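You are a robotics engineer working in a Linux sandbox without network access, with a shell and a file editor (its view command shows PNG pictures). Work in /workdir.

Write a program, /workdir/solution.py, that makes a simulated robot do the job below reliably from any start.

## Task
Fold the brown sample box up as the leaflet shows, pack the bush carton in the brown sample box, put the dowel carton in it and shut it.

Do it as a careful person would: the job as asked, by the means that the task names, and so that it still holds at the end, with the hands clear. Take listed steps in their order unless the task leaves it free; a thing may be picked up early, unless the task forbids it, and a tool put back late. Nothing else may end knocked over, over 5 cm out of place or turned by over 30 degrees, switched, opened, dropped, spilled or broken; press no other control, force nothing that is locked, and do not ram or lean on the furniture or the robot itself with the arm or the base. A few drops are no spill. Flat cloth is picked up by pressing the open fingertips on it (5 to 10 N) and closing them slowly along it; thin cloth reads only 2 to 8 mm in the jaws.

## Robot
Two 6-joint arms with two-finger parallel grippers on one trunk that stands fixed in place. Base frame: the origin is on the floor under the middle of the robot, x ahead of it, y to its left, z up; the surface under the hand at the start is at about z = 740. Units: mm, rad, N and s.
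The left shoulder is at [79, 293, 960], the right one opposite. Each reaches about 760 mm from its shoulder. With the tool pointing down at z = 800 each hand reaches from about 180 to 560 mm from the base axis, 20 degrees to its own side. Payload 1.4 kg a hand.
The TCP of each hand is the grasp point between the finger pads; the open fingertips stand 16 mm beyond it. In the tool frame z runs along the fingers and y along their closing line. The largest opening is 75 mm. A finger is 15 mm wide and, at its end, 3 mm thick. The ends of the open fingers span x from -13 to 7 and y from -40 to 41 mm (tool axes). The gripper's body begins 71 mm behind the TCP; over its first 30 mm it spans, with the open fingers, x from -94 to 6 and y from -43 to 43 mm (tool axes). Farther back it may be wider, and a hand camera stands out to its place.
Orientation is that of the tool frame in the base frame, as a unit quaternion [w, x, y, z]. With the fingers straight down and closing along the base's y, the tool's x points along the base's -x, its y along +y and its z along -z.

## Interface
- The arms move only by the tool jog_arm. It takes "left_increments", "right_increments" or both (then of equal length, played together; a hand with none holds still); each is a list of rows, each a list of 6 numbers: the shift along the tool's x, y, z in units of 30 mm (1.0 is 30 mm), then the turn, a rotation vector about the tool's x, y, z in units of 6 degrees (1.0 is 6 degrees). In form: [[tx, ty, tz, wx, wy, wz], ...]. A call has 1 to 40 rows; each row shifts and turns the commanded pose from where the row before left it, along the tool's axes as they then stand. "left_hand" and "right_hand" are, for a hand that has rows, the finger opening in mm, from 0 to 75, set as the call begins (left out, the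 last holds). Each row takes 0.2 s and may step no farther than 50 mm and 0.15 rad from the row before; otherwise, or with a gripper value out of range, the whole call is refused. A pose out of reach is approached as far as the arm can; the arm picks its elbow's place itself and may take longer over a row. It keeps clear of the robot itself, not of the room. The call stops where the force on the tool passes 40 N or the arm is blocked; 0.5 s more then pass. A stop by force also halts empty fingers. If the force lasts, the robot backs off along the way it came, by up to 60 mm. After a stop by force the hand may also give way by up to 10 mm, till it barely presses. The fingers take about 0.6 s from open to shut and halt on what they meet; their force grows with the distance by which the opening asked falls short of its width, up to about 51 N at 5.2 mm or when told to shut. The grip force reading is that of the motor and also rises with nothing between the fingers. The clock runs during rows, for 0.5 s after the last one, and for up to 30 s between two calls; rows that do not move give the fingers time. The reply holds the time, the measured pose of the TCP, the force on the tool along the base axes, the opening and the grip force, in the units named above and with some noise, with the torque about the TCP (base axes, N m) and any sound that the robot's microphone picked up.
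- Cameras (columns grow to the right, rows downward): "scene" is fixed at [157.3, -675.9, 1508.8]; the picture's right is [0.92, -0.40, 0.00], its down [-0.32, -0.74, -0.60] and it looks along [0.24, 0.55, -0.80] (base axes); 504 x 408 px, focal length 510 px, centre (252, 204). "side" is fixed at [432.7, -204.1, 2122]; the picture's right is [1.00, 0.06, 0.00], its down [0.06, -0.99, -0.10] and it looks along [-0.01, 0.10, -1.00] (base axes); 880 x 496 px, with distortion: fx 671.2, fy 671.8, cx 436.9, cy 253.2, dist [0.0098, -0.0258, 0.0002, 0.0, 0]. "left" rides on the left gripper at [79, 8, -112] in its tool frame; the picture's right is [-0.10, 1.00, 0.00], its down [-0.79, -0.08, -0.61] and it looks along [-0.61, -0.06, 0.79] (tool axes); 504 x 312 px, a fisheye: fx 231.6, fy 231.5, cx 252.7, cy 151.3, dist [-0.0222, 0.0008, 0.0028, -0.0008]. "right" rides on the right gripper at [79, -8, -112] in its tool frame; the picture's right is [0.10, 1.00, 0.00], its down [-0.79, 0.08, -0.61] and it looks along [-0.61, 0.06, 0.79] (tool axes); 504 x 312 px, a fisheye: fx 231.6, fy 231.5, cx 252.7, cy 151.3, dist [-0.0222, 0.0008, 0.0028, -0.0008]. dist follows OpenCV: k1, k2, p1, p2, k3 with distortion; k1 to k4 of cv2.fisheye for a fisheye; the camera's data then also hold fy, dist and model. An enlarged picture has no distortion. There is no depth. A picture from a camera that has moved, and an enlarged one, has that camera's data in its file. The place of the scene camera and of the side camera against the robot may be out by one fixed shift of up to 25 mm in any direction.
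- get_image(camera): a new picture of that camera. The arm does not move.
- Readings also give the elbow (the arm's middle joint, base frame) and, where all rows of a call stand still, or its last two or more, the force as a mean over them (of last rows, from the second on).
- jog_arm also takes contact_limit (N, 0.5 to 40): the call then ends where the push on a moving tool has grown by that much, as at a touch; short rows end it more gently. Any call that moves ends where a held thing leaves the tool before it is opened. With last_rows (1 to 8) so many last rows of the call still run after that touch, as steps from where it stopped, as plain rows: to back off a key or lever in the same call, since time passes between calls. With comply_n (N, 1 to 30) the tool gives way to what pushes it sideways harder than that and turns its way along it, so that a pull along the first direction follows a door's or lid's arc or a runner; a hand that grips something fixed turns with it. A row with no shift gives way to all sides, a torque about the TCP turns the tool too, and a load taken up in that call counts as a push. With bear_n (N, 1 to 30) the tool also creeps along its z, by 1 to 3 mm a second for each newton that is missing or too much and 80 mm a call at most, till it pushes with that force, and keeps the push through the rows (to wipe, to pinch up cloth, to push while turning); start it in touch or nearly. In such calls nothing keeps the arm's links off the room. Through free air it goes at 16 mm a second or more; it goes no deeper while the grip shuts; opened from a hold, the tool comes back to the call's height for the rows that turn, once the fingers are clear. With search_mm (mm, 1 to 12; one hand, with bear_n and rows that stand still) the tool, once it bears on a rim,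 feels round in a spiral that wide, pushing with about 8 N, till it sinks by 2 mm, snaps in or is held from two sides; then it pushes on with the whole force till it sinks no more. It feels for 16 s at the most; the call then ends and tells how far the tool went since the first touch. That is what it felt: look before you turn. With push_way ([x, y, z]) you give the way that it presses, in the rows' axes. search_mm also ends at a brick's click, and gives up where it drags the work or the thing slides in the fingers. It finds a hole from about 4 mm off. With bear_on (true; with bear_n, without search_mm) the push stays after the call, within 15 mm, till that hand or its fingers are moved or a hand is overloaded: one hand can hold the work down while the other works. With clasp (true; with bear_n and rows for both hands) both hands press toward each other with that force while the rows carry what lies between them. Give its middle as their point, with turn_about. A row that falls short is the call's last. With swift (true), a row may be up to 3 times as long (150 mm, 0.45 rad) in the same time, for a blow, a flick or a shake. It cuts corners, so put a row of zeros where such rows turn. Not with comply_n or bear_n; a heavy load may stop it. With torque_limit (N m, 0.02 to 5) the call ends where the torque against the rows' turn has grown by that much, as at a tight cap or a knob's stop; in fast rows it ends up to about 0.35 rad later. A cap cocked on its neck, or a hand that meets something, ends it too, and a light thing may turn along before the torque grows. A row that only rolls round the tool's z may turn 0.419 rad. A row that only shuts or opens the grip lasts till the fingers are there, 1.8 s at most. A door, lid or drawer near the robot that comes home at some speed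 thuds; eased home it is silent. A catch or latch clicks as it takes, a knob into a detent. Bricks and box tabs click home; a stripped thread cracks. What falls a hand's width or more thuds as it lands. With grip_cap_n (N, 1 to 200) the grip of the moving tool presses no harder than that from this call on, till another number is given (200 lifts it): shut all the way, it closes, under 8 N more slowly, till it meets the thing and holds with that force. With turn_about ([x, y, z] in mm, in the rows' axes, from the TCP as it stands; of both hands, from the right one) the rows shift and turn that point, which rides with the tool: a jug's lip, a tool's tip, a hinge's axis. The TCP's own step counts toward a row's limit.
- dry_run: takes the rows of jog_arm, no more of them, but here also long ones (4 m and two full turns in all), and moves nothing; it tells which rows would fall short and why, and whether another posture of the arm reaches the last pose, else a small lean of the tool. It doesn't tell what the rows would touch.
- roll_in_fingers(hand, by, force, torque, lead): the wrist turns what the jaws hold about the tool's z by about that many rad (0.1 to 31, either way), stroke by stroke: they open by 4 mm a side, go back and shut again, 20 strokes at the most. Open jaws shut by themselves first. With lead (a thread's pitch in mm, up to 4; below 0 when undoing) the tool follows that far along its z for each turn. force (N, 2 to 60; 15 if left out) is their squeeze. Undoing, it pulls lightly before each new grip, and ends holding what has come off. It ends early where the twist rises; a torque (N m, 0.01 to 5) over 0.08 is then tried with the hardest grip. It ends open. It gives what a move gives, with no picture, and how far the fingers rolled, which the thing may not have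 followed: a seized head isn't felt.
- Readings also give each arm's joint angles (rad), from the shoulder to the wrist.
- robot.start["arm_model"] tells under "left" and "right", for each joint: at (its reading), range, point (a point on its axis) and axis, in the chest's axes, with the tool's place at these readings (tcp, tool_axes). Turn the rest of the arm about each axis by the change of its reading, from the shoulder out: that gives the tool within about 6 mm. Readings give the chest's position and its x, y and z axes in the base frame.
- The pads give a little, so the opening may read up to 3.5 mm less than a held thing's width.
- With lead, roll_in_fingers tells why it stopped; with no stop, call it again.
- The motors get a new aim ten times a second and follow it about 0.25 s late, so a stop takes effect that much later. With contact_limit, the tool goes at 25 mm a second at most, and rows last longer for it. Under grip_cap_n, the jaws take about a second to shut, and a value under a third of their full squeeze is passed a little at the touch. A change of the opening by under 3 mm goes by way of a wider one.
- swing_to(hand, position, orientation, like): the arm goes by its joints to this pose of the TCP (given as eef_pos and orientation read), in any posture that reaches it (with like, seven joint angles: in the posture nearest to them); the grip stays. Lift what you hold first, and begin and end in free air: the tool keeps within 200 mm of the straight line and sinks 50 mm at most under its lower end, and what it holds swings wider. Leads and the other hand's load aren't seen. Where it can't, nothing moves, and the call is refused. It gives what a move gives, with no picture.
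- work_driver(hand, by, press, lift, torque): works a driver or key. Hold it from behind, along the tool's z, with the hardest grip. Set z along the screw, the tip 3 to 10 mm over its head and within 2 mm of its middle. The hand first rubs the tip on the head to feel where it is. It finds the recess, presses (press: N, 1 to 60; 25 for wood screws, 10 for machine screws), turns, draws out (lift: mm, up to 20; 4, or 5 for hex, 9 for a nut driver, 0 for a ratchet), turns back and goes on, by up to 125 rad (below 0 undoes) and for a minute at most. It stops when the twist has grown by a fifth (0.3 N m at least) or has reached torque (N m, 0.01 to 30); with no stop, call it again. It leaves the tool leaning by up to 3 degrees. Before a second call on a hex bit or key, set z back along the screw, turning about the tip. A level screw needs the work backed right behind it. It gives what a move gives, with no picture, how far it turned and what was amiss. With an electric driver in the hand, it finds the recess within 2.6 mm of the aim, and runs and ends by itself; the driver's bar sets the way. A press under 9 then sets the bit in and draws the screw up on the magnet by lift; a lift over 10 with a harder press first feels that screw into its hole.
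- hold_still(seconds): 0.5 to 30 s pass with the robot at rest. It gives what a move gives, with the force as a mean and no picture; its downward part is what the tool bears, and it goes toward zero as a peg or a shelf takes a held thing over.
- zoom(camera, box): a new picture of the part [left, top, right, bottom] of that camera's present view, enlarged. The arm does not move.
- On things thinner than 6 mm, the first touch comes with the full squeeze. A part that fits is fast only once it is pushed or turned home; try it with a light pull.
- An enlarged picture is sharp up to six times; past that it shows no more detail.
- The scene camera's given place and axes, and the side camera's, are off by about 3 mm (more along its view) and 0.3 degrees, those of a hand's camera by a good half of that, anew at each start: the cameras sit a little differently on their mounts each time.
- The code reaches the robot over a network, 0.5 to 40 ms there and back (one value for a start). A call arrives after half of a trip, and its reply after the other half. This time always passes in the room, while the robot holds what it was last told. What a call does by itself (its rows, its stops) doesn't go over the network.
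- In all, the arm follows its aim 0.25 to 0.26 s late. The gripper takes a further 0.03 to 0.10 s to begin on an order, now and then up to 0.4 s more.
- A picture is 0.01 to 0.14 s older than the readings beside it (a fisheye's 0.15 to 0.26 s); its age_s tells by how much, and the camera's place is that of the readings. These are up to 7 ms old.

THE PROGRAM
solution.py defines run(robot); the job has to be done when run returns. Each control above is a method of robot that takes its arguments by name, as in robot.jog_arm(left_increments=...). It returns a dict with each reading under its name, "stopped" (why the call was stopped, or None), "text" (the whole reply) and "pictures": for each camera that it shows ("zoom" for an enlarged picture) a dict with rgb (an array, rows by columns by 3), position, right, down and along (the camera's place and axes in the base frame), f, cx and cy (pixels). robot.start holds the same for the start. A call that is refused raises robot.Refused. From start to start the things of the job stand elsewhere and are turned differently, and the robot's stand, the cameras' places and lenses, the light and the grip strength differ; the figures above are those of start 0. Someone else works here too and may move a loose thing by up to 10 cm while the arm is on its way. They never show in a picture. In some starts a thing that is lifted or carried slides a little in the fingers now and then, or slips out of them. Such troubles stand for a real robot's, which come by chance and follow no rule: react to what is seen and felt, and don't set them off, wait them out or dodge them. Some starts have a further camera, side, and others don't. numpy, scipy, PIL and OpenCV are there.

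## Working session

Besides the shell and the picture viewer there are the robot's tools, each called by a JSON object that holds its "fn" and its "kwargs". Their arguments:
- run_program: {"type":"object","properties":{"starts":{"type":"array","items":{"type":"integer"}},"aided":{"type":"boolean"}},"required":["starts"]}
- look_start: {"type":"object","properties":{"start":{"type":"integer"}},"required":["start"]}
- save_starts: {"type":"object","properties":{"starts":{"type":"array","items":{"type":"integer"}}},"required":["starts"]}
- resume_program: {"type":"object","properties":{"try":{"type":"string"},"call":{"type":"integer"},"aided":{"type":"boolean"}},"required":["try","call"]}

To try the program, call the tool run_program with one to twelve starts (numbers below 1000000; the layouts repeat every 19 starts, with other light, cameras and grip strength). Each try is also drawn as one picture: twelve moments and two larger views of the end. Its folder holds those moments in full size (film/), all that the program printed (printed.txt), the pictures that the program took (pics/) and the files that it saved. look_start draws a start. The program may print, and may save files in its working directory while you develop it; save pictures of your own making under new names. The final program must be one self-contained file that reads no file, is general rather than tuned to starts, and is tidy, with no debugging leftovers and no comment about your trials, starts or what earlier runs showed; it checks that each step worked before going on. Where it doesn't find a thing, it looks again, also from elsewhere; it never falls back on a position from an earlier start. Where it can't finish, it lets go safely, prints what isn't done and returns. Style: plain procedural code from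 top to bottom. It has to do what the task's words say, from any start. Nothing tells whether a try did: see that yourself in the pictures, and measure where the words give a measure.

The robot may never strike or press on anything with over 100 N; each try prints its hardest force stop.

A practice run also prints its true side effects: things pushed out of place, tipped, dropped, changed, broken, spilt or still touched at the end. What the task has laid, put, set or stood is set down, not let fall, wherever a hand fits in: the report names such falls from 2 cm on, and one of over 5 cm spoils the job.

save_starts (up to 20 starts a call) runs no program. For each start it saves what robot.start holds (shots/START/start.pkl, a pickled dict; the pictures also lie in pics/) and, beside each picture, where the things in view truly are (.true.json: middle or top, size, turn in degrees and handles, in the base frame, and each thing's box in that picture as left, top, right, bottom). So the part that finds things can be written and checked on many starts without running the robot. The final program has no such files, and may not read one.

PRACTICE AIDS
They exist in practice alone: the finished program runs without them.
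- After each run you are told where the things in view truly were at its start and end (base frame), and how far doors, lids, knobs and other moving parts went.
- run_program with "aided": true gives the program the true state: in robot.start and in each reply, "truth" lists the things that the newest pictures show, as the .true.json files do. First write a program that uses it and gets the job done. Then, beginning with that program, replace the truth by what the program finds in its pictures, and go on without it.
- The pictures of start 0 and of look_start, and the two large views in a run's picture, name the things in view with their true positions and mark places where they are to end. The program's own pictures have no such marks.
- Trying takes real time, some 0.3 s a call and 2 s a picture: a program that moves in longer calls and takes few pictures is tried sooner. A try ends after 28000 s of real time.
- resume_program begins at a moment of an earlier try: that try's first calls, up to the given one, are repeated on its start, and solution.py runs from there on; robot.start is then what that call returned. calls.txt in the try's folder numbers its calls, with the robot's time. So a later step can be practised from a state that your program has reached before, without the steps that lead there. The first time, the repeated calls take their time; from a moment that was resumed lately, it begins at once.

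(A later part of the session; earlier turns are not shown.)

View /workdir/dev/v/all_scene.png

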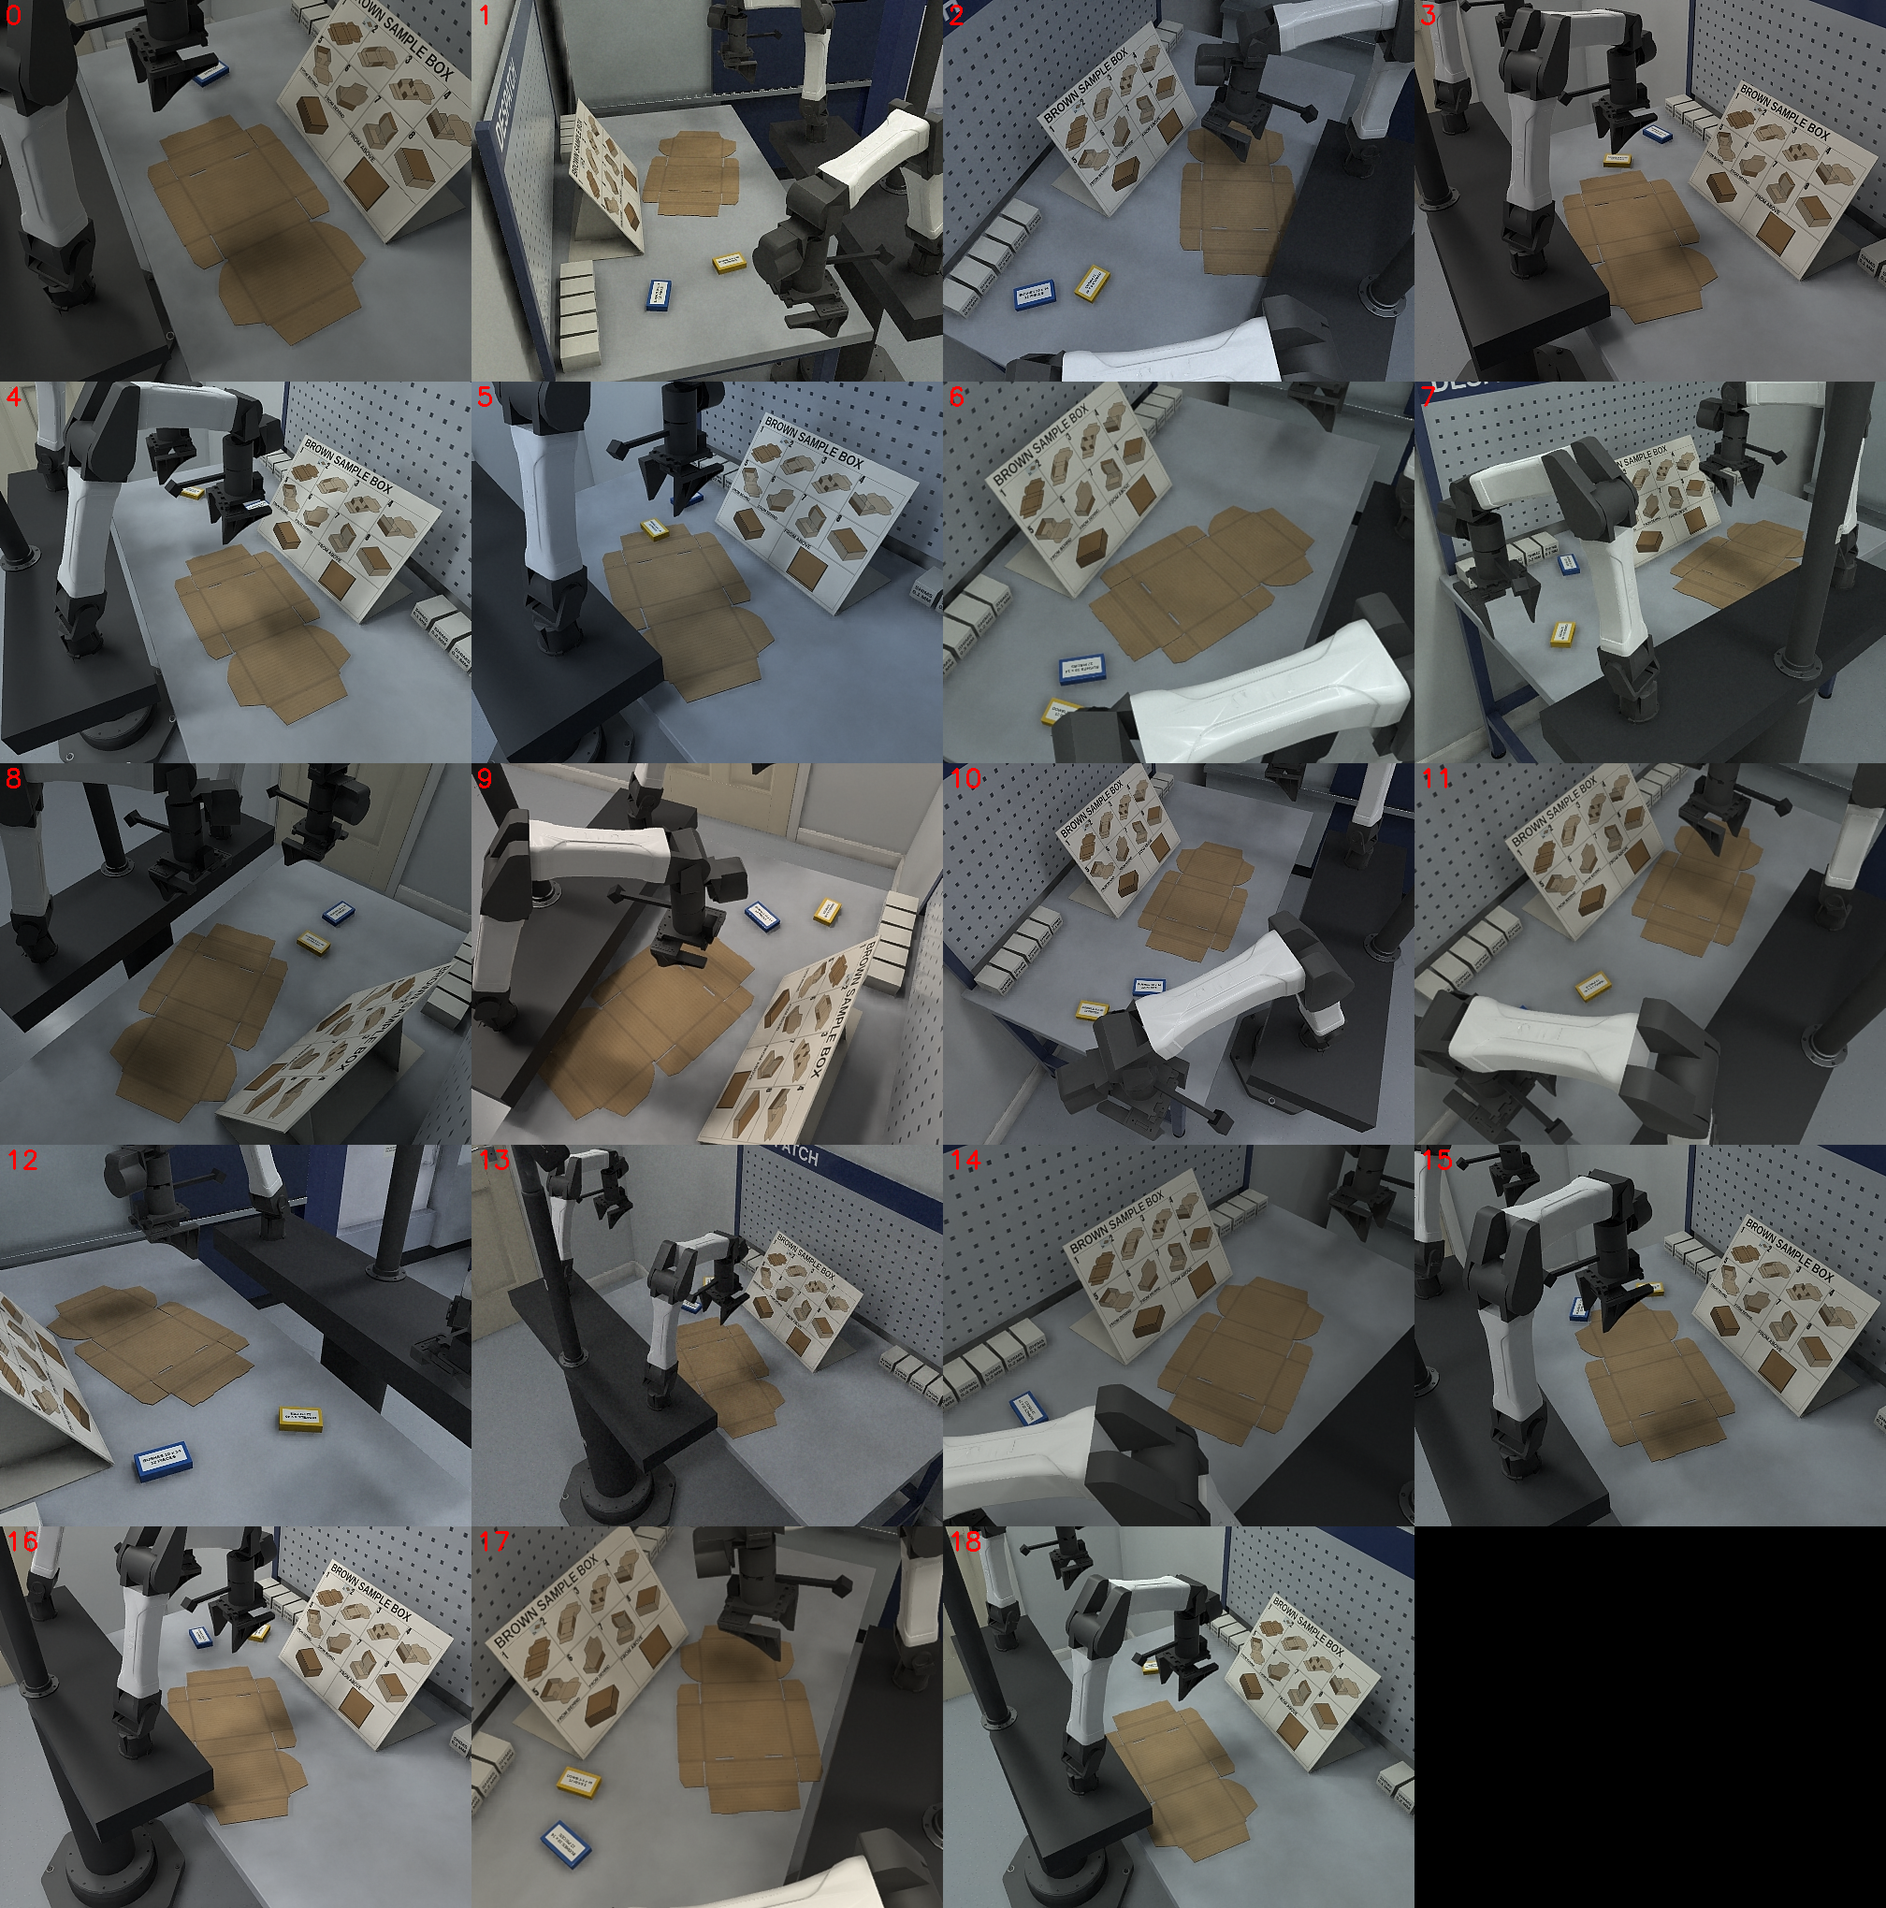

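View /workdir/dev/v/all_side.png

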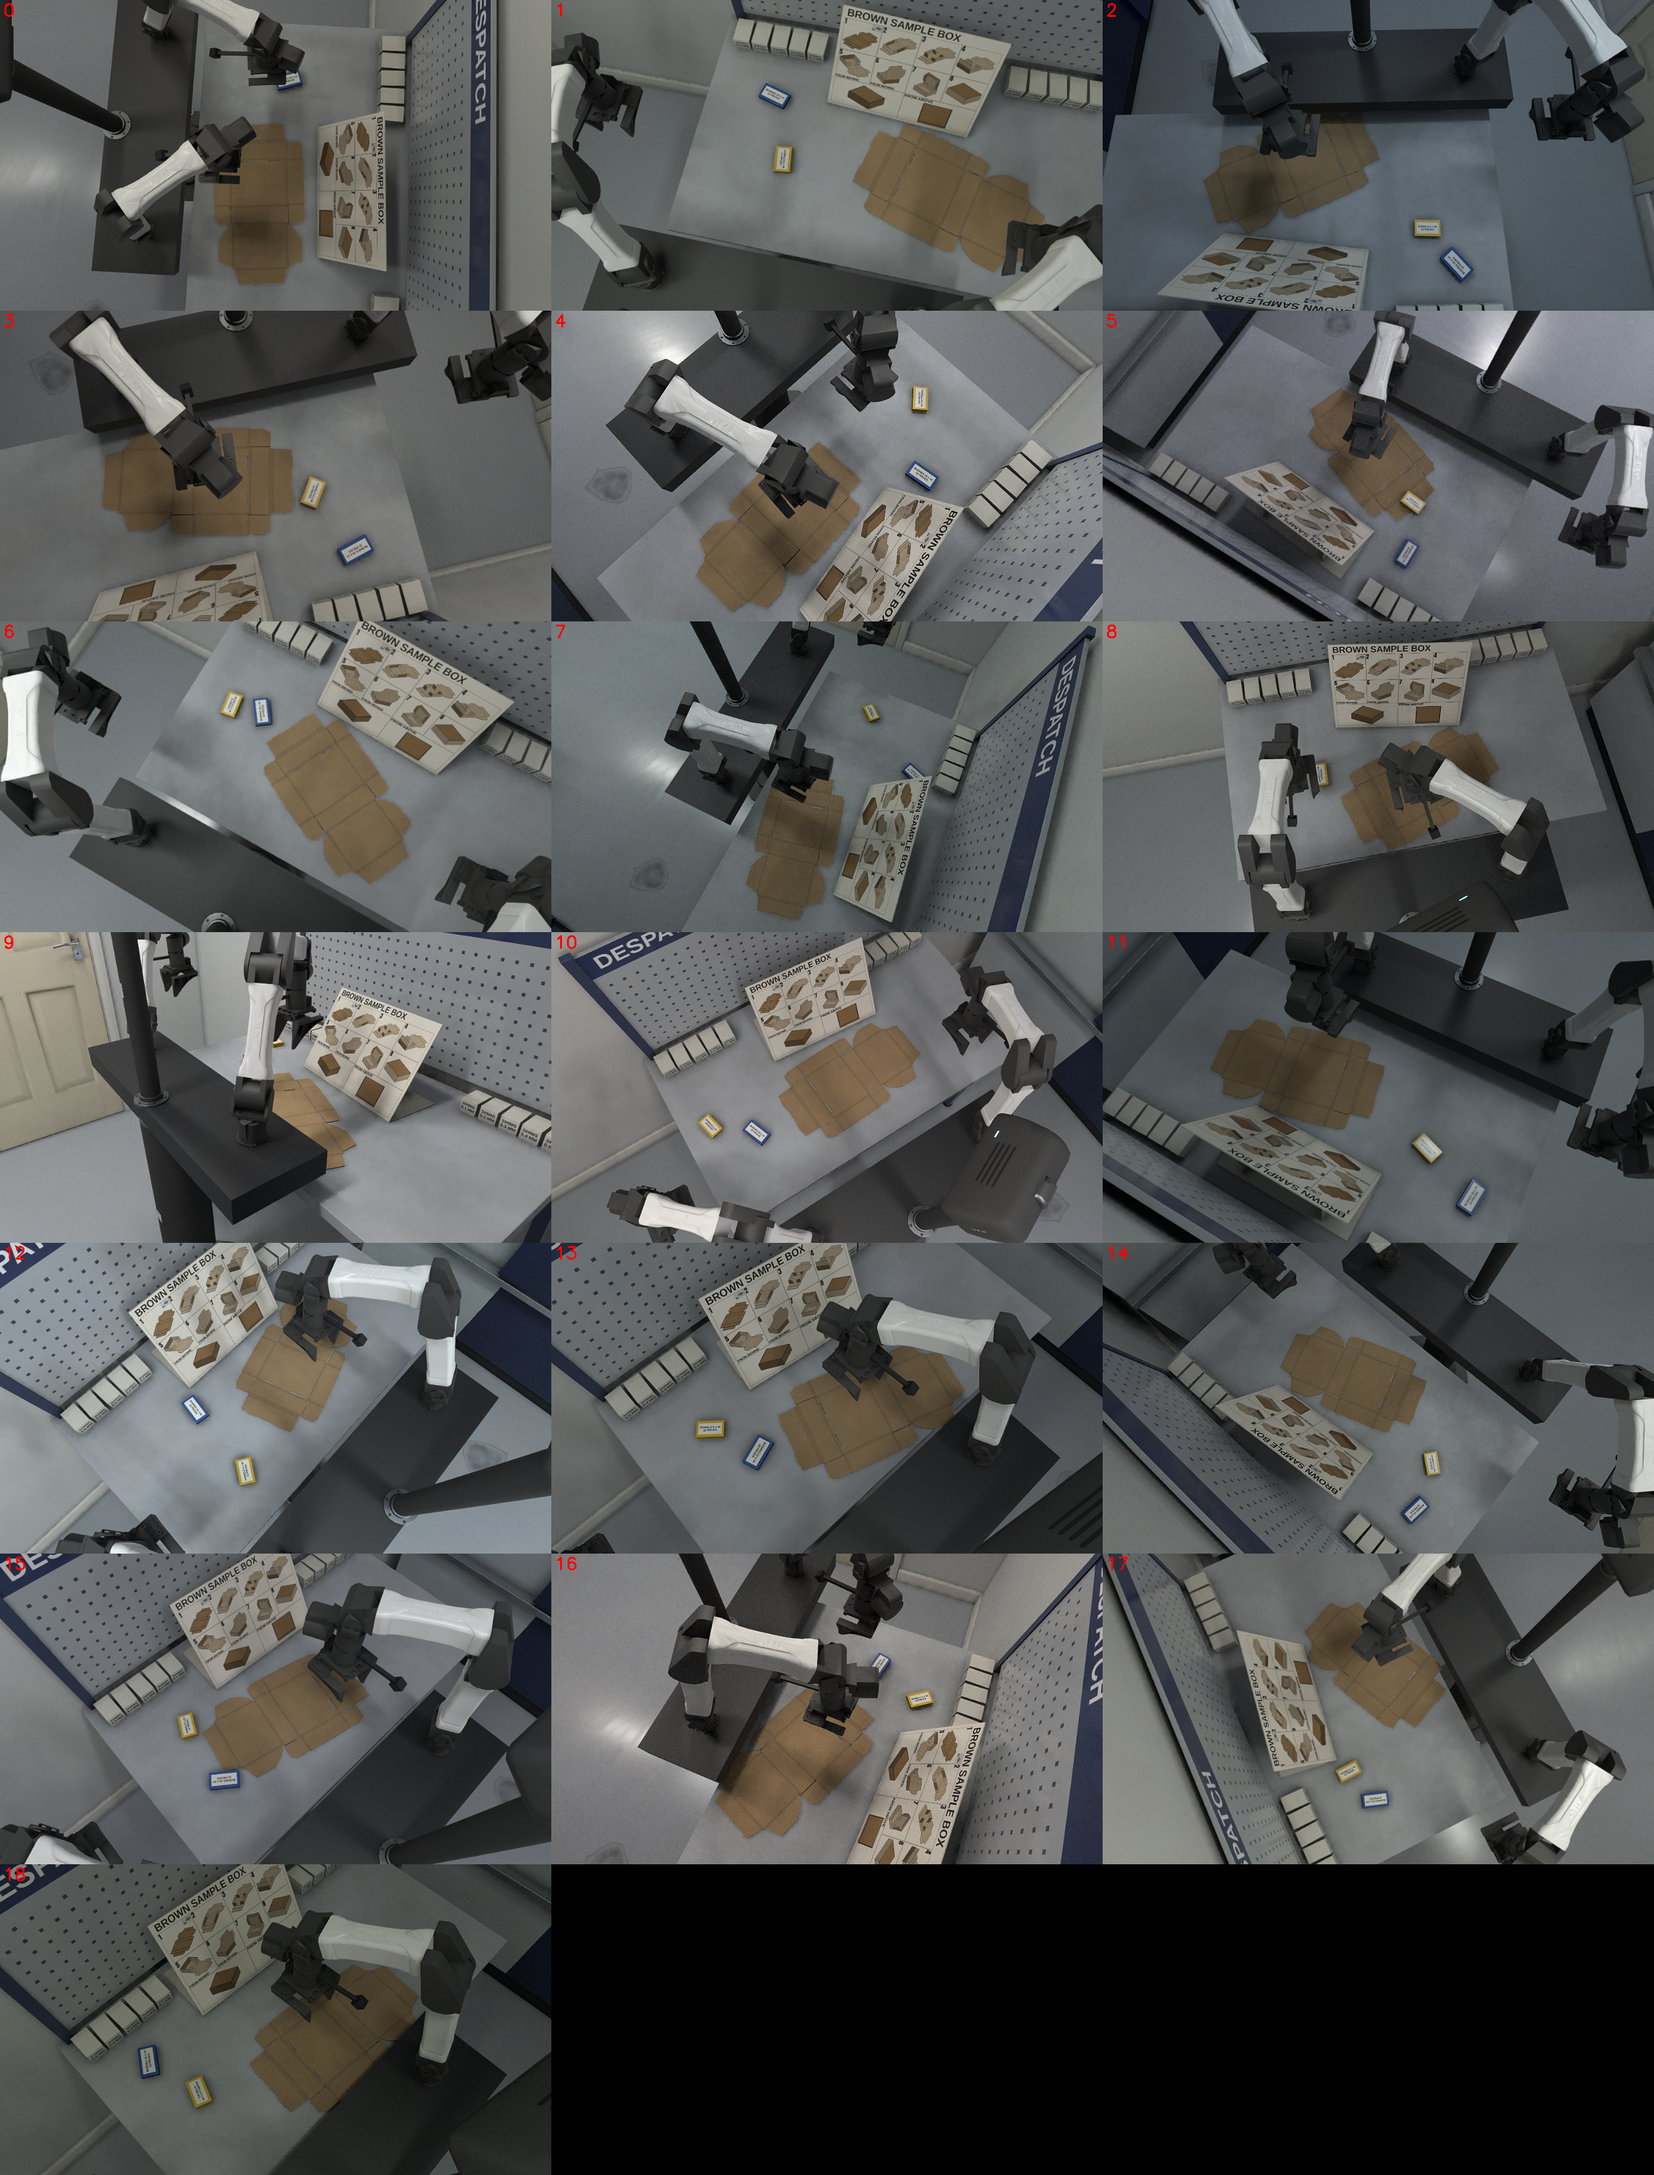

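```bash
cd /workdir; cat > solution.py <<'E'
import numpy as np, cv2
def run(robot):
    def z(cam,box,name):
        r=robot.zoom(camera=cam,box=box)
        p=r['pictures']['zoom']
        print(name,p['rgb'].shape,{k:v for k,v in p.items() if k!='rgb'})
        print([k for k in r])
    z('scene',[270,30,480,260],'leaf')
    z('scene',[280,60,390,160],'leaf')
    z('scene',[360,80,470,190],'leaf')
    z('scene',[270,100,380,200],'leaf')
    z('scene',[340,140,450,250],'leaf')
    z('scene',[120,150,340,360],'blank')
    z('scene',[140,10,280,160],'hand')
    r=robot.get_image(camera='right')
    print(r['text'])
    print(r.get('truth'))
E
```

```text
(no output)
```

{"fn": "run_program", "kwargs": {"starts": [5], "aided": true}}

```text
start 5: the program ran to its end; ended at 0 s after 8 calls; force stops 0; side effects: none; picture: runs/002_start5/film.png
truly, at the start (base frame, mm): brown sample box middle [363.0, -188.0, 741.0], turned 159.0 degrees; bush carton middle [588.0, 42.0, 748.0], turned -2.0 degrees; brown sample box inside top [362.0, -189.0, 743.0], turned 159.0 degrees; dowel carton middle [428.0, -23.0, 751.0], turned -98.0 degrees; brown sample box back wall middle [326.0, -285.0, 741.0], turned to -0.0 degrees (shut 90.0, open 0.0); brown sample box right side middle [251.0, -146.0, 741.0], turned to -0.0 degrees (shut 90.0, open 0.0); brown sample box right back ear middle [215.0, -242.0, 741.0], turned to 0.0 degrees (shut 90.0, open 0.0); brown sample box left side middle [474.0, -230.0, 741.0], turned to 0.0 degrees (shut 90.0, open 0.0); brown sample box left back ear middle [438.0, -326.0, 741.0], turned to 0.0 degrees (shut 90.0, open 0.0); brown sample box front wall middle [399.0, -90.0, 741.0], turned to -0.0 degrees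 (shut 90.0, open 0.0); brown sample box lid middle [291.0, -378.0, 741.0], turned to 0.0 degrees (shut 90.0, open 0.0); brown sample box right front ear middle [287.0, -50.0, 741.0], turned to -0.0 degrees (shut 90.0, open 0.0); brown sample box right lid wing middle [189.0, -343.0, 741.0], turned to 0.0 degrees (shut 90.0, open 0.0); brown sample box wall top middle [410.0, -61.0, 741.0], turned to -0.0 degrees (shut 90.0, open 0.0); brown sample box left front ear middle [510.0, -134.0, 741.0], turned to -0.0 degrees (shut 90.0, open 0.0); brown sample box left lid wing middle [391.0, -419.0, 741.0], turned to 0.0 degrees (shut 90.0, open 0.0)
truly, at the end (base frame, mm): brown sample box middle [363.0, -188.0, 741.0], turned 159.0 degrees; bush carton middle [588.0, 42.0, 748.0], turned -2.0 degrees; brown sample box inside top [362.0, -189.0, 743.0], turned 159.0 degrees; dowel carton middle [428.0, -23.0, 751.0], turned -98.0 degrees; brown sample box back wall middle [326.0, -285.0, 741.0], turned to -0.0 degrees (shut 90.0, open 0.0); brown sample box right side middle [251.0, -146.0, 741.0], turned to -0.0 degrees (shut 90.0, open 0.0); brown sample box right back ear middle [215.0, -242.0, 741.0], turned to 0.0 degrees (shut 90.0, open 0.0); brown sample box left side middle [474.0, -230.0, 741.0], turned to 0.0 degrees (shut 90.0, open 0.0); brown sample box left back ear middle [438.0, -326.0, 741.0], turned to 0.0 degrees (shut 90.0, open 0.0); brown sample box front wall middle [399.0, -90.0, 741.0], turned to -0.0 degrees (shut 90.0, open 0.0); brown sample box lid middle [291.0, -378.0, 741.0], turned to 0.0 degrees (shut 90.0, open 0.0); brown sample box right front ear middle [287.0, -50.0, 741.0], turned to -0.0 degrees (shut 90.0, open 0.0); brown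 sample box right lid wing middle [189.0, -343.0, 741.0], turned to 0.0 degrees (shut 90.0, open 0.0); brown sample box wall top middle [410.0, -61.0, 741.0], turned to -0.0 degrees (shut 90.0, open 0.0); brown sample box left front ear middle [510.0, -134.0, 741.0], turned to -0.0 degrees (shut 90.0, open 0.0); brown sample box left lid wing middle [391.0, -419.0, 741.0], turned to 0.0 degrees (shut 90.0, open 0.0)
truly, parts that move: brown sample box back wall turns from 90 (shut) to 0 (open) degrees: -0 at the start, -0 to -0 on the way, -0 at the end; brown sample box right side turns from 90 (shut) to 0 (open) degrees: -0 at the start, -0 to -0 on the way, -0 at the end; brown sample box right back ear turns from 90 (shut) to 0 (open) degrees: 0 at the start, 0 to 0 on the way, 0 at the end; brown sample box left side turns from 90 (shut) to 0 (open) degrees: 0 at the start, 0 to 0 on the way, 0 at the end; brown sample box left back ear turns from 90 (shut) to 0 (open) degrees: 0 at the start, 0 to 0 on the way, 0 at the end; brown sample box front wall turns from 90 (shut) to 0 (open) degrees: -0 at the start, -0 to -0 on the way, -0 at the end; brown sample box lid turns from 90 (shut) to 0 (open) degrees: 0 at the start, 0 to 0 on the way, 0 at the end; brown sample box right front ear turns from 90 (shut) to 0 (open) degrees: -0 at the start, -0 to -0 on the way, -0 at the end
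 'centre': [326.0, -285.0, 741.0], 'moves': 'turns', 'axis': [-0.94, 0.35, 0.0], 'pivot': [336.0, -259.0, 741.0], 'now': -0.0, 'shut_open': [90.0, 0.0]}, {'name': 'brown sample box right side', 'centre': [251.0, -146.0, 741.0], 'moves': 'turns', 'axis': [0.35, 0.94, 0.0], 'pivot': [277.0, -156.0, 741.0], 'now': -0.0, 'shut_open': [90.0, 0.0]}, {'name': 'brown sample box right back ear', 'centre': [215.0, -242.0, 741.0], 'handles': [[211.0, -265.0, 741.0]], 'moves': 'turns', 'axis': [-0.94, 0.35, 0.0], 'pivot': [225.0, -214.0, 741.0], 'now': 0.0, 'shut_open': [90.0, 0.0]}, {'name': 'brown sample box left side', 'centre': [474.0, -230.0, 741.0], 'moves': 'turns', 'axis': [-0.35, -0.94, 0.0], 'pivot': [448.0, -220.0, 741.0], 'now': 0.0, 'shut_open': [90.0, 0.0]}, {'name': 'brown sample box left back ear', 'centre': [438.0, -326.0, 741.0], 'handles': [[420.0, -343.0, 741.0]], 'moves': 'turns', 'axis': [-0.94, 0.35, 0.0], 'pivot': [449.0, -298.0, 741.0], 'now': 0.0, 'shut_open': [90.0, 0.0]}, {'name': 'brown sample box front wall', 'centre': [399.0, -90.0, 741.0], 'moves': 'turns', 'axis': [0.94, -0.35, 0.0], 'pivot': [390.0, -116.0, 741.0], 'now': -0.0, 'shut_open': [90.0, 0.0]}, {'name': 'brown sample box lid', 'centre': [291.0, -378.0, 741.0], 'moves': 'turns', 'axis': [-0.94, 0.35, 0.0], 'pivot': [316.0, -311.0, 741.0], 'now': 0.0, 'shut_open': [90.0, 0.0]}, {'name': 'brown sample box right front ear', 'centre': [287.0, -50.0, 741.0], 'handles': [[299.0, -30.0, 741.0]], 'moves': 'turns', 'axis': [0.94, -0.35, 0.0], 'pivot': [276.0, -77.0, 741.0], 'now': -0.0, 'shut_open': [90.0, 0.0]}, {'name': 'brown sample box right lid wing', 'centre': [189.0, -343.0, 741.0], 'handles': [[167.0, -349.0, 741.0]], 'moves': 'turns', 'axis': [0.35, 0.94, 0.0], 'pivot': [210.0, -347.0, 741.0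], 'now': 0.0, 'shut_open': [90.0, 0.0]}, {'name': 'brown sample box wall top', 'centre': [410.0, -61.0, 741.0], 'moves': 'turns', 'axis': [0.94, -0.35, 0.0], 'pivot': [409.0, -65.0, 741.0], 'now': -0.0, 'shut_open': [90.0, 0.0]}, {'name': 'brown sample box left front ear', 'centre': [510.0, -134.0, 741.0], 'handles': [[508.0, -109.0, 741.0]], 'moves': 'turns', 'axis': [0.94, -0.35, 0.0], 'pivot': [501.0, -161.0, 741.0], 'now': -0.0, 'shut_open': [90.0, 0.0]}, {'name': 'brown sample box left lid wing', 'centre': [391.0, -419.0, 741.0], 'handles': [[403.0, -438.0, 741.0]], 'moves': 'turns', 'axis': [-0.35, -0.94, 0.0], 'pivot': [372.0, -409.0, 741.0], 'now': 0.0, 'shut_open': [90.0, 0.0]}]
```

```bash
cd /workdir; ls runs/002_start5 runs/002_start5/pics runs/002_start5/film; cut -c1-700 runs/002_start5/printed.txt | head -50; cat runs/002_start5/calls.txt
```

```text
runs/002_start5:
calls.txt
film
film.png
pics
printed.txt
solution.py

runs/002_start5/film:
00_0s.png
01_0s.png
02_0s.png
03_0s.png
04_0s.png
05_0s.png
06_0s.png
07_0s.png
08_0s.png
09_0s.png
10_0s.png
11_0s.png

runs/002_start5/pics:
000_left.json
000_left.png
000_right.json
000_right.png
000_scene.json
000_scene.png
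000_side.json
000_side.png
001_zoom.json
001_zoom.png
002_zoom.json
002_zoom.png
003_zoom.json
003_zoom.png
004_zoom.json
004_zoom.png
005_zoom.json
005_zoom.png
006_zoom.json
006_zoom.png
007_zoom.json
007_zoom.png
008_right.json
008_right.png
leaf (408, 504, 3) {'position': array([ -34.8, -782.3, 1392. ]), 'right': array([ 0.7589, -0.6512,  0.    ]), 'down': array([-0.4335, -0.5052, -0.7462]), 'along': array([ 0.4859,  0.5663, -0.6657]), 'f': 785.4, 'cx': 57.0, 'cy': 308.7, 'age_s': 0.058}
['stopped', 'text', '1.77 times; it has an f, cx and cy of its own', 'truth', 'pictures']
leaf (408, 504, 3) {'position': array([ -34.8, -782.3, 1392. ]), 'right': array([ 0.7589, -0.6512,  0.    ]), 'down': array([-0.4335, -0.5052, -0.7462]), 'along': array([ 0.4859,  0.5663, -0.6657]), 'f': 1806.4, 'cx': -86.6, 'cy': 587.5, 'age_s': 0.078}
['stopped', 'text', '4.08 times; it has an f, cx and cy of its own', 'truth', 'pictures']
leaf (408, 504, 3) {'position': array([ -34.8, -782.3, 1392. ]), 'right': array([ 0.7589, -0.6512,  0.    ]), 'down': array([-0.4335, -0.5052, -0.7462]), 'along': array([ 0.4859,  0.5663, -0.6657]), 'f': 1642.2, 'cx': -352.6, 'cy': 459.9, 'age_s': 0.098}
['stopped', 'text', '3.71 times; it has an f, cx and cy of its own', 'truth', 'pictures']
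leaf (408, 504, 3) {'position': array([ -34.8, -782.3, 1392. ]), 'right': array([ 0.7589, -0.6512,  0.    ]), 'down': array([-0.4335, -0.5052, -0.7462]), 'along': array([ 0.4859,  0.5663, -0.6657]), 'f': 1806.4, 'cx': -45.8, 'cy': 424.3, 'age_s': 0.098}
['stopped', 'text', '4.08 times; it has an f, cx and cy of its own', 'truth', 'pictures']
leaf (408, 504, 3) {'position': array([ -34.8, -782.3, 1392. ]), 'right': array([ 0.7589, -0.6512,  0.    ]), 'down': array([-0.4335, -0.5052, -0.7462]), 'along': array([ 0.4859,  0.5663, -0.6657]), 'f': 1642.2, 'cx': -278.4, 'cy': 237.4, 'age_s': 0.052}
['stopped', 'text', '3.71 times; it has an f, cx and cy of its own', 'truth', 'pictures']
blank (408, 504, 3) {'position': array([ -34.8, -782.3, 1392. ]), 'right': array([ 0.7589, -0.6512,  0.    ]), 'down': array([-0.4335, -0.5052, -0.7462]), 'along': array([ 0.4859,  0.5663, -0.6657]), 'f': 860.2, 'cx': 294.7, 'cy': 104.9, 'age_s': 0.062}
['stopped', 'text', '1.94 times; it has an f, cx and cy of its own', 'truth', 'pictures']
hand (408, 504, 3) {'position': array([ -34.8, -782.3, 1392. ]), 'right': array([ 0.7589, -0.6512,  0.    ]), 'down': array([-0.4335, -0.5052, -0.7462]), 'along': array([ 0.4859,  0.5663, -0.6657]), 'f': 1204.3, 'cx': 366.2, 'cy': 527.7, 'age_s': 0.082}
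['stopped', 'text', '2.72 times; it has an f, cx and cy of its own', 'truth', 'pictures']
taken
[{'name': 'brown sample box', 'centre': [363.0, -188.0, 741.0], 'size': [183.0, 153.0, 3.0], 'yaw': 159.0, 'tilt': 0, 'foot_top_z': [740.0, 743.0]}, {'name': 'bush carton', 'centre': [588.0, 42.0, 748.0], 'size': [85.0, 48.0, 17.0], 'yaw': -2.0, 'tilt': 0, 'foot_top_z': [740.0, 757.0]}, {'name': 'brown sample box inside', 'top': [362.0, -189.0, 743.0], 'size': [156.0, 116.0], 'yaw': 159.0}, {'name': 'dowel carton', 'centre': [428.0, -23.0, 751.0], 'size': [75.0, 46.0, 17.0], 'yaw': -98.0, 'tilt': 0, 'foot_top_z': [743.0, 760.0]}, {'name': 'brown sample box back wall', 'centre': [326.0, -285.0, 741.0], 'moves': 'turns', 'axis': [-0.94, 0.35, 0.0], 'pivot': [336.0, -259.0, 741.0], 'now': -0.0,
1 0.0 s zoom
2 0.1 s zoom
3 0.1 s zoom
4 0.1 s zoom
5 0.1 s zoom
6 0.1 s zoom
7 0.1 s zoom
8 0.1 s get_image
```

```bash
cd /workdir; cat > dev/m.py <<'E'
import sys,cv2,numpy as np
# usage: m.py out ncols scale files...
out=sys.argv[1];n=int(sys.argv[2]);sc=float(sys.argv[3])
ims=[]
for f in sys.argv[4:]:
    im=cv2.imread(f)
    if sc!=1: im=cv2.resize(im,None,fx=sc,fy=sc,interpolation=cv2.INTER_CUBIC if sc>1 else cv2.INTER_AREA)
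    cv2.putText(im,f.split('/')[-1][:-4],(3,13),0,0.45,(0,0,255),1)
    ims.append(im)
H=max(i.shape[0] for i in ims);W=max(i.shape[1] for i in ims)
ims=[cv2.copyMakeBorder(i,0,H-i.shape[0],0,W-i.shape[1],0) for i in ims]
while len(ims)%n: ims.append(np.zeros_like(ims[0]))
cv2.imwrite(out,np.vstack([np.hstack(ims[k:k+n]) for k in range(0,len(ims),n)]))
E
python3 dev/m.py dev/v/a.png 2 1.8 runs/002_start5/pics/00[2-7]_zoom.png
```

```text
(no output)
```

View /workdir/dev/v/a.png

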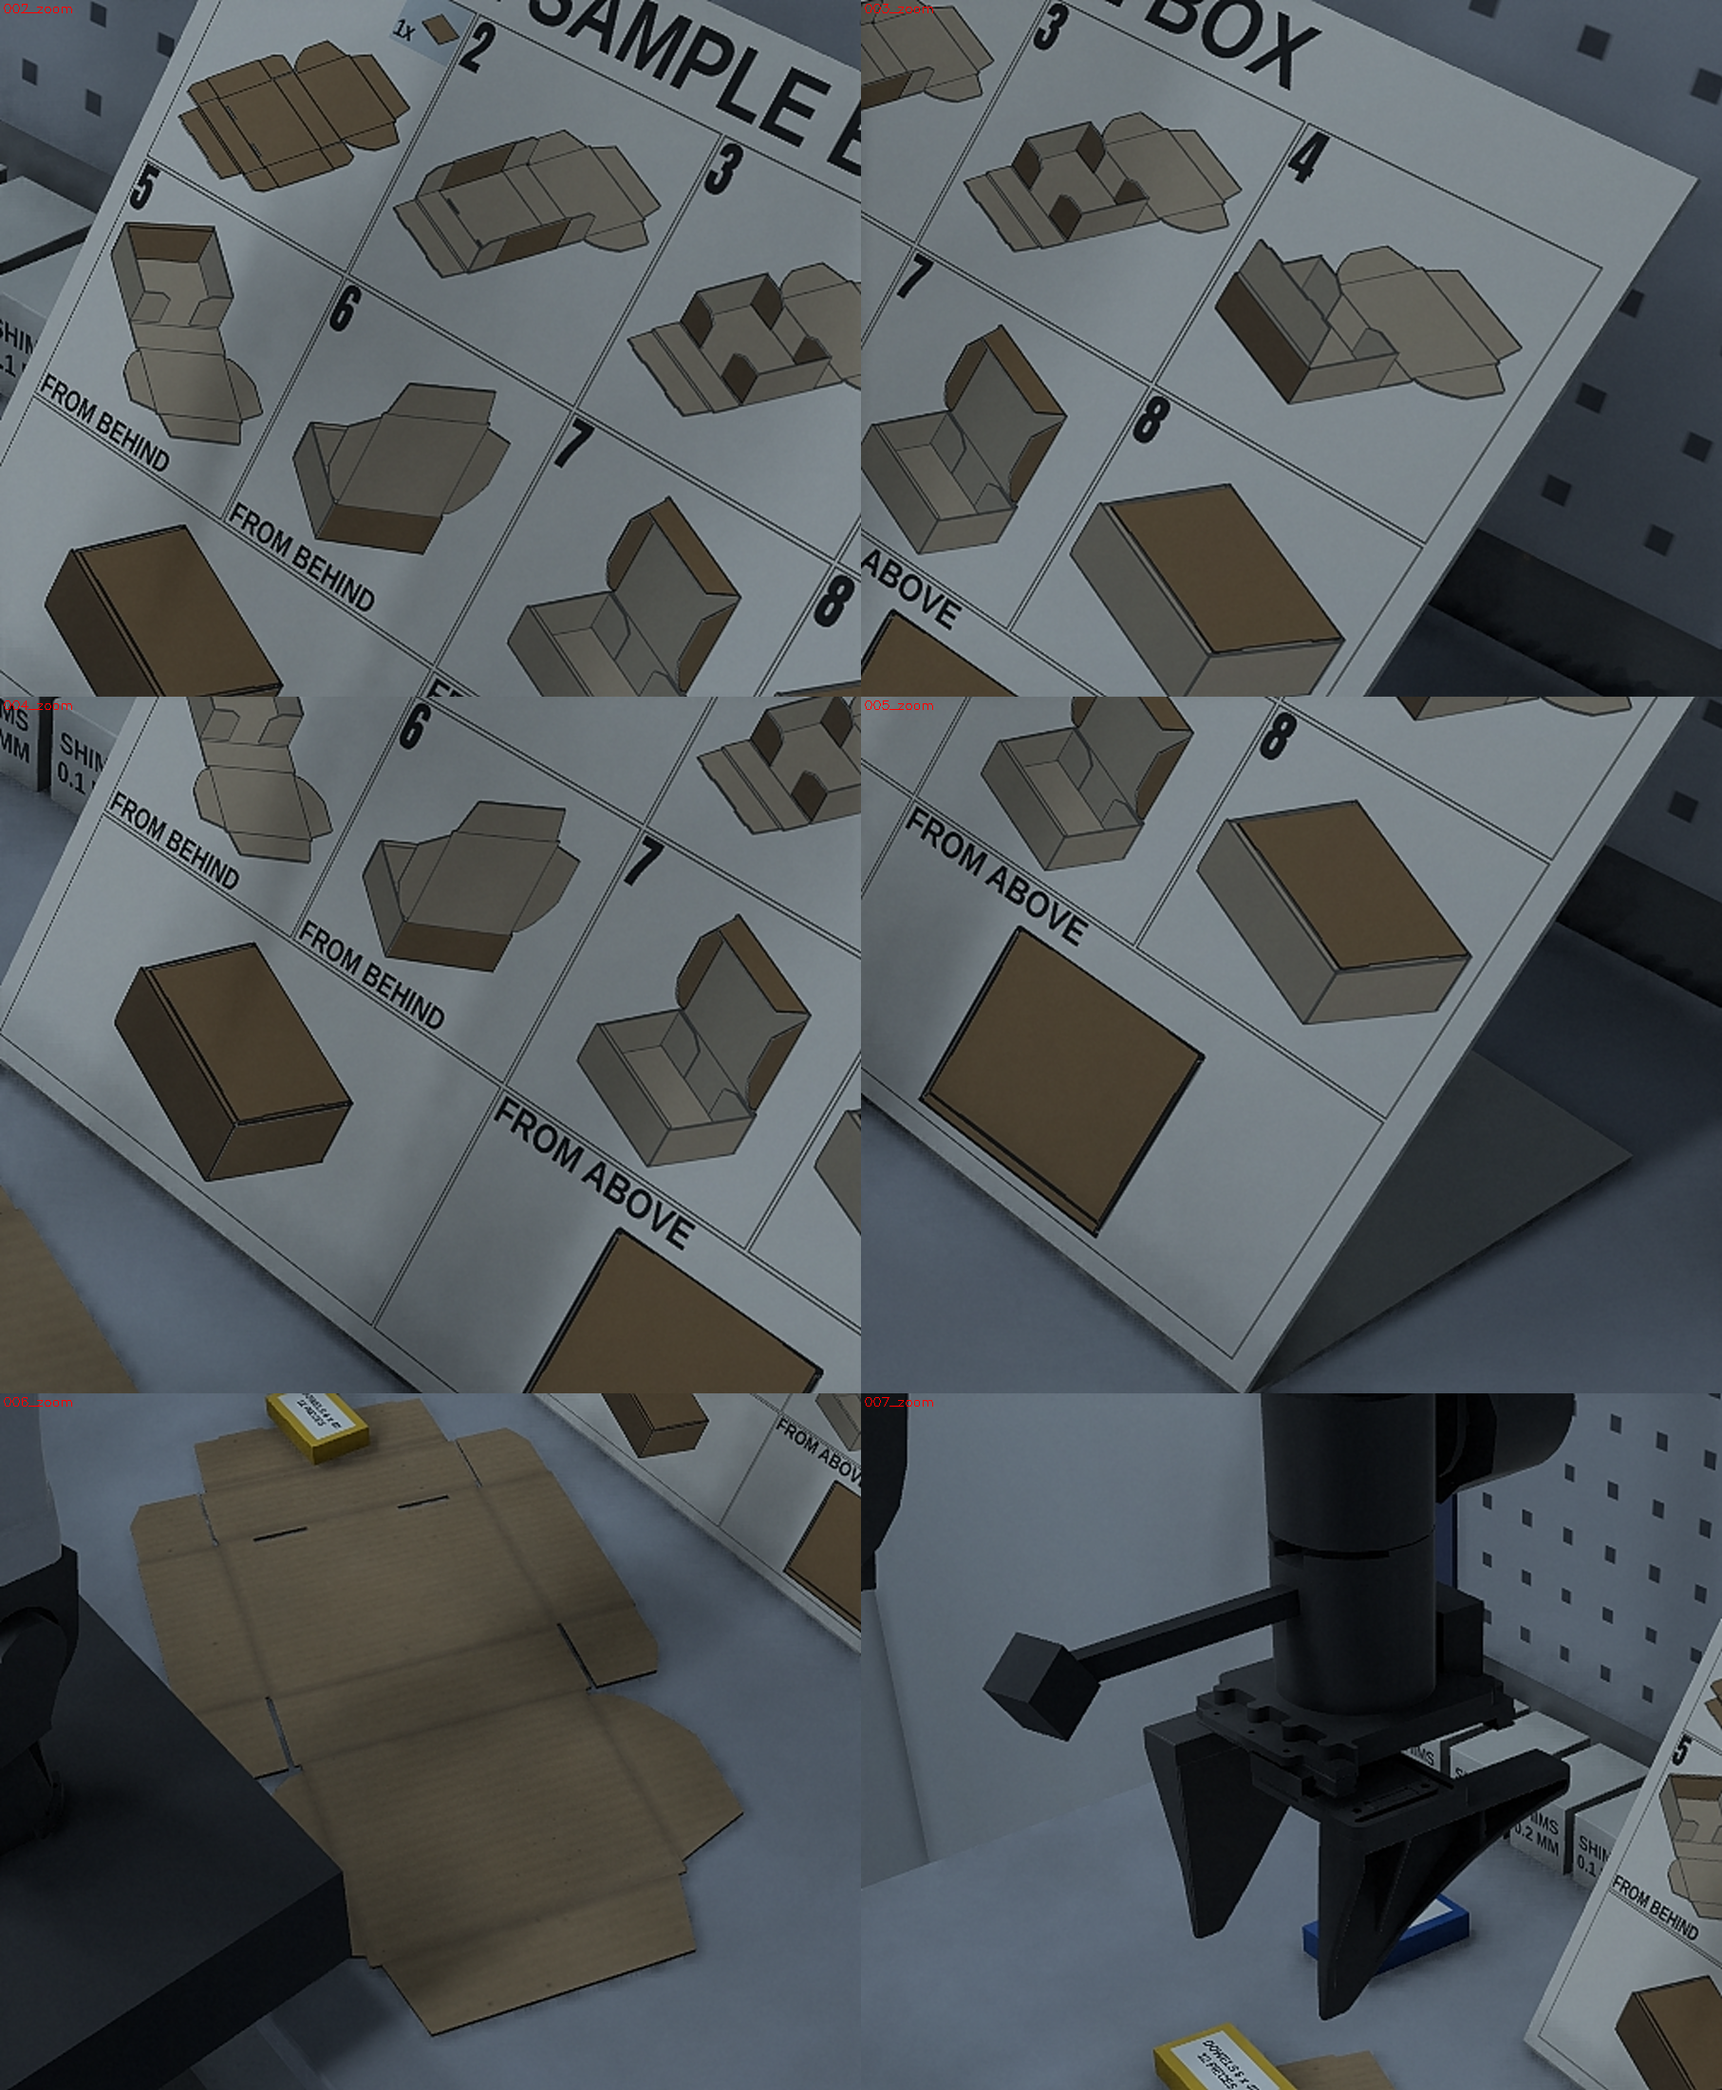

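```bash
cd /workdir
cat > solution.py <<'E'
import numpy as np, cv2, time, os
def run(robot):
    print(os.getcwd(), [m for m in dir(robot) if not m.startswith('_')])
    def show(r,t0):
        print(round(time.time()-t0,2), r['time_s'], r.get('right_eef_pos'), r.get('right_orientation'), r.get('right_force'), r['stopped'], list(r['pictures']), len(r.get('truth',[])))
    t0=time.time(); r=robot.jog_arm(right_increments=[[0]*6]*2); show(r,t0); print(r['text']); print(list(r))
    for k in range(3):
        t0=time.time(); r=robot.jog_arm(right_increments=[[0]*6]*2); show(r,t0)
    for k in range(3):
        t0=time.time(); r=robot.jog_arm(right_increments=[[-1,0,0,0,0,0]]*1); show(r,t0)
    for k in range(3):
        t0=time.time(); r=robot.jog_arm(right_increments=[[1,0,0,0,0,0]]*1); show(r,t0)
    for k in range(4):
        t0=time.time(); r=robot.jog_arm(right_increments=[[0,0,2/30,0,0,0]]*1); show(r,t0)
    for k in range(4):
        t0=time.time(); r=robot.jog_arm(right_increments=[[0,0,-2/30,0,0,0]]*1); show(r,t0)
    t0=time.time(); r=robot.jog_arm(right_increments=[[0,0,0.1,0,0,0]]*40); show(r,t0)
    t0=time.time(); r=robot.hold_still(seconds=5); show(r,t0)
    t0=time.time(); r=robot.dry_run(right_increments=[[0,0,1,0,0,0]]*10); print(time.time()-t0,r)
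E
```

```text
(no output)
```

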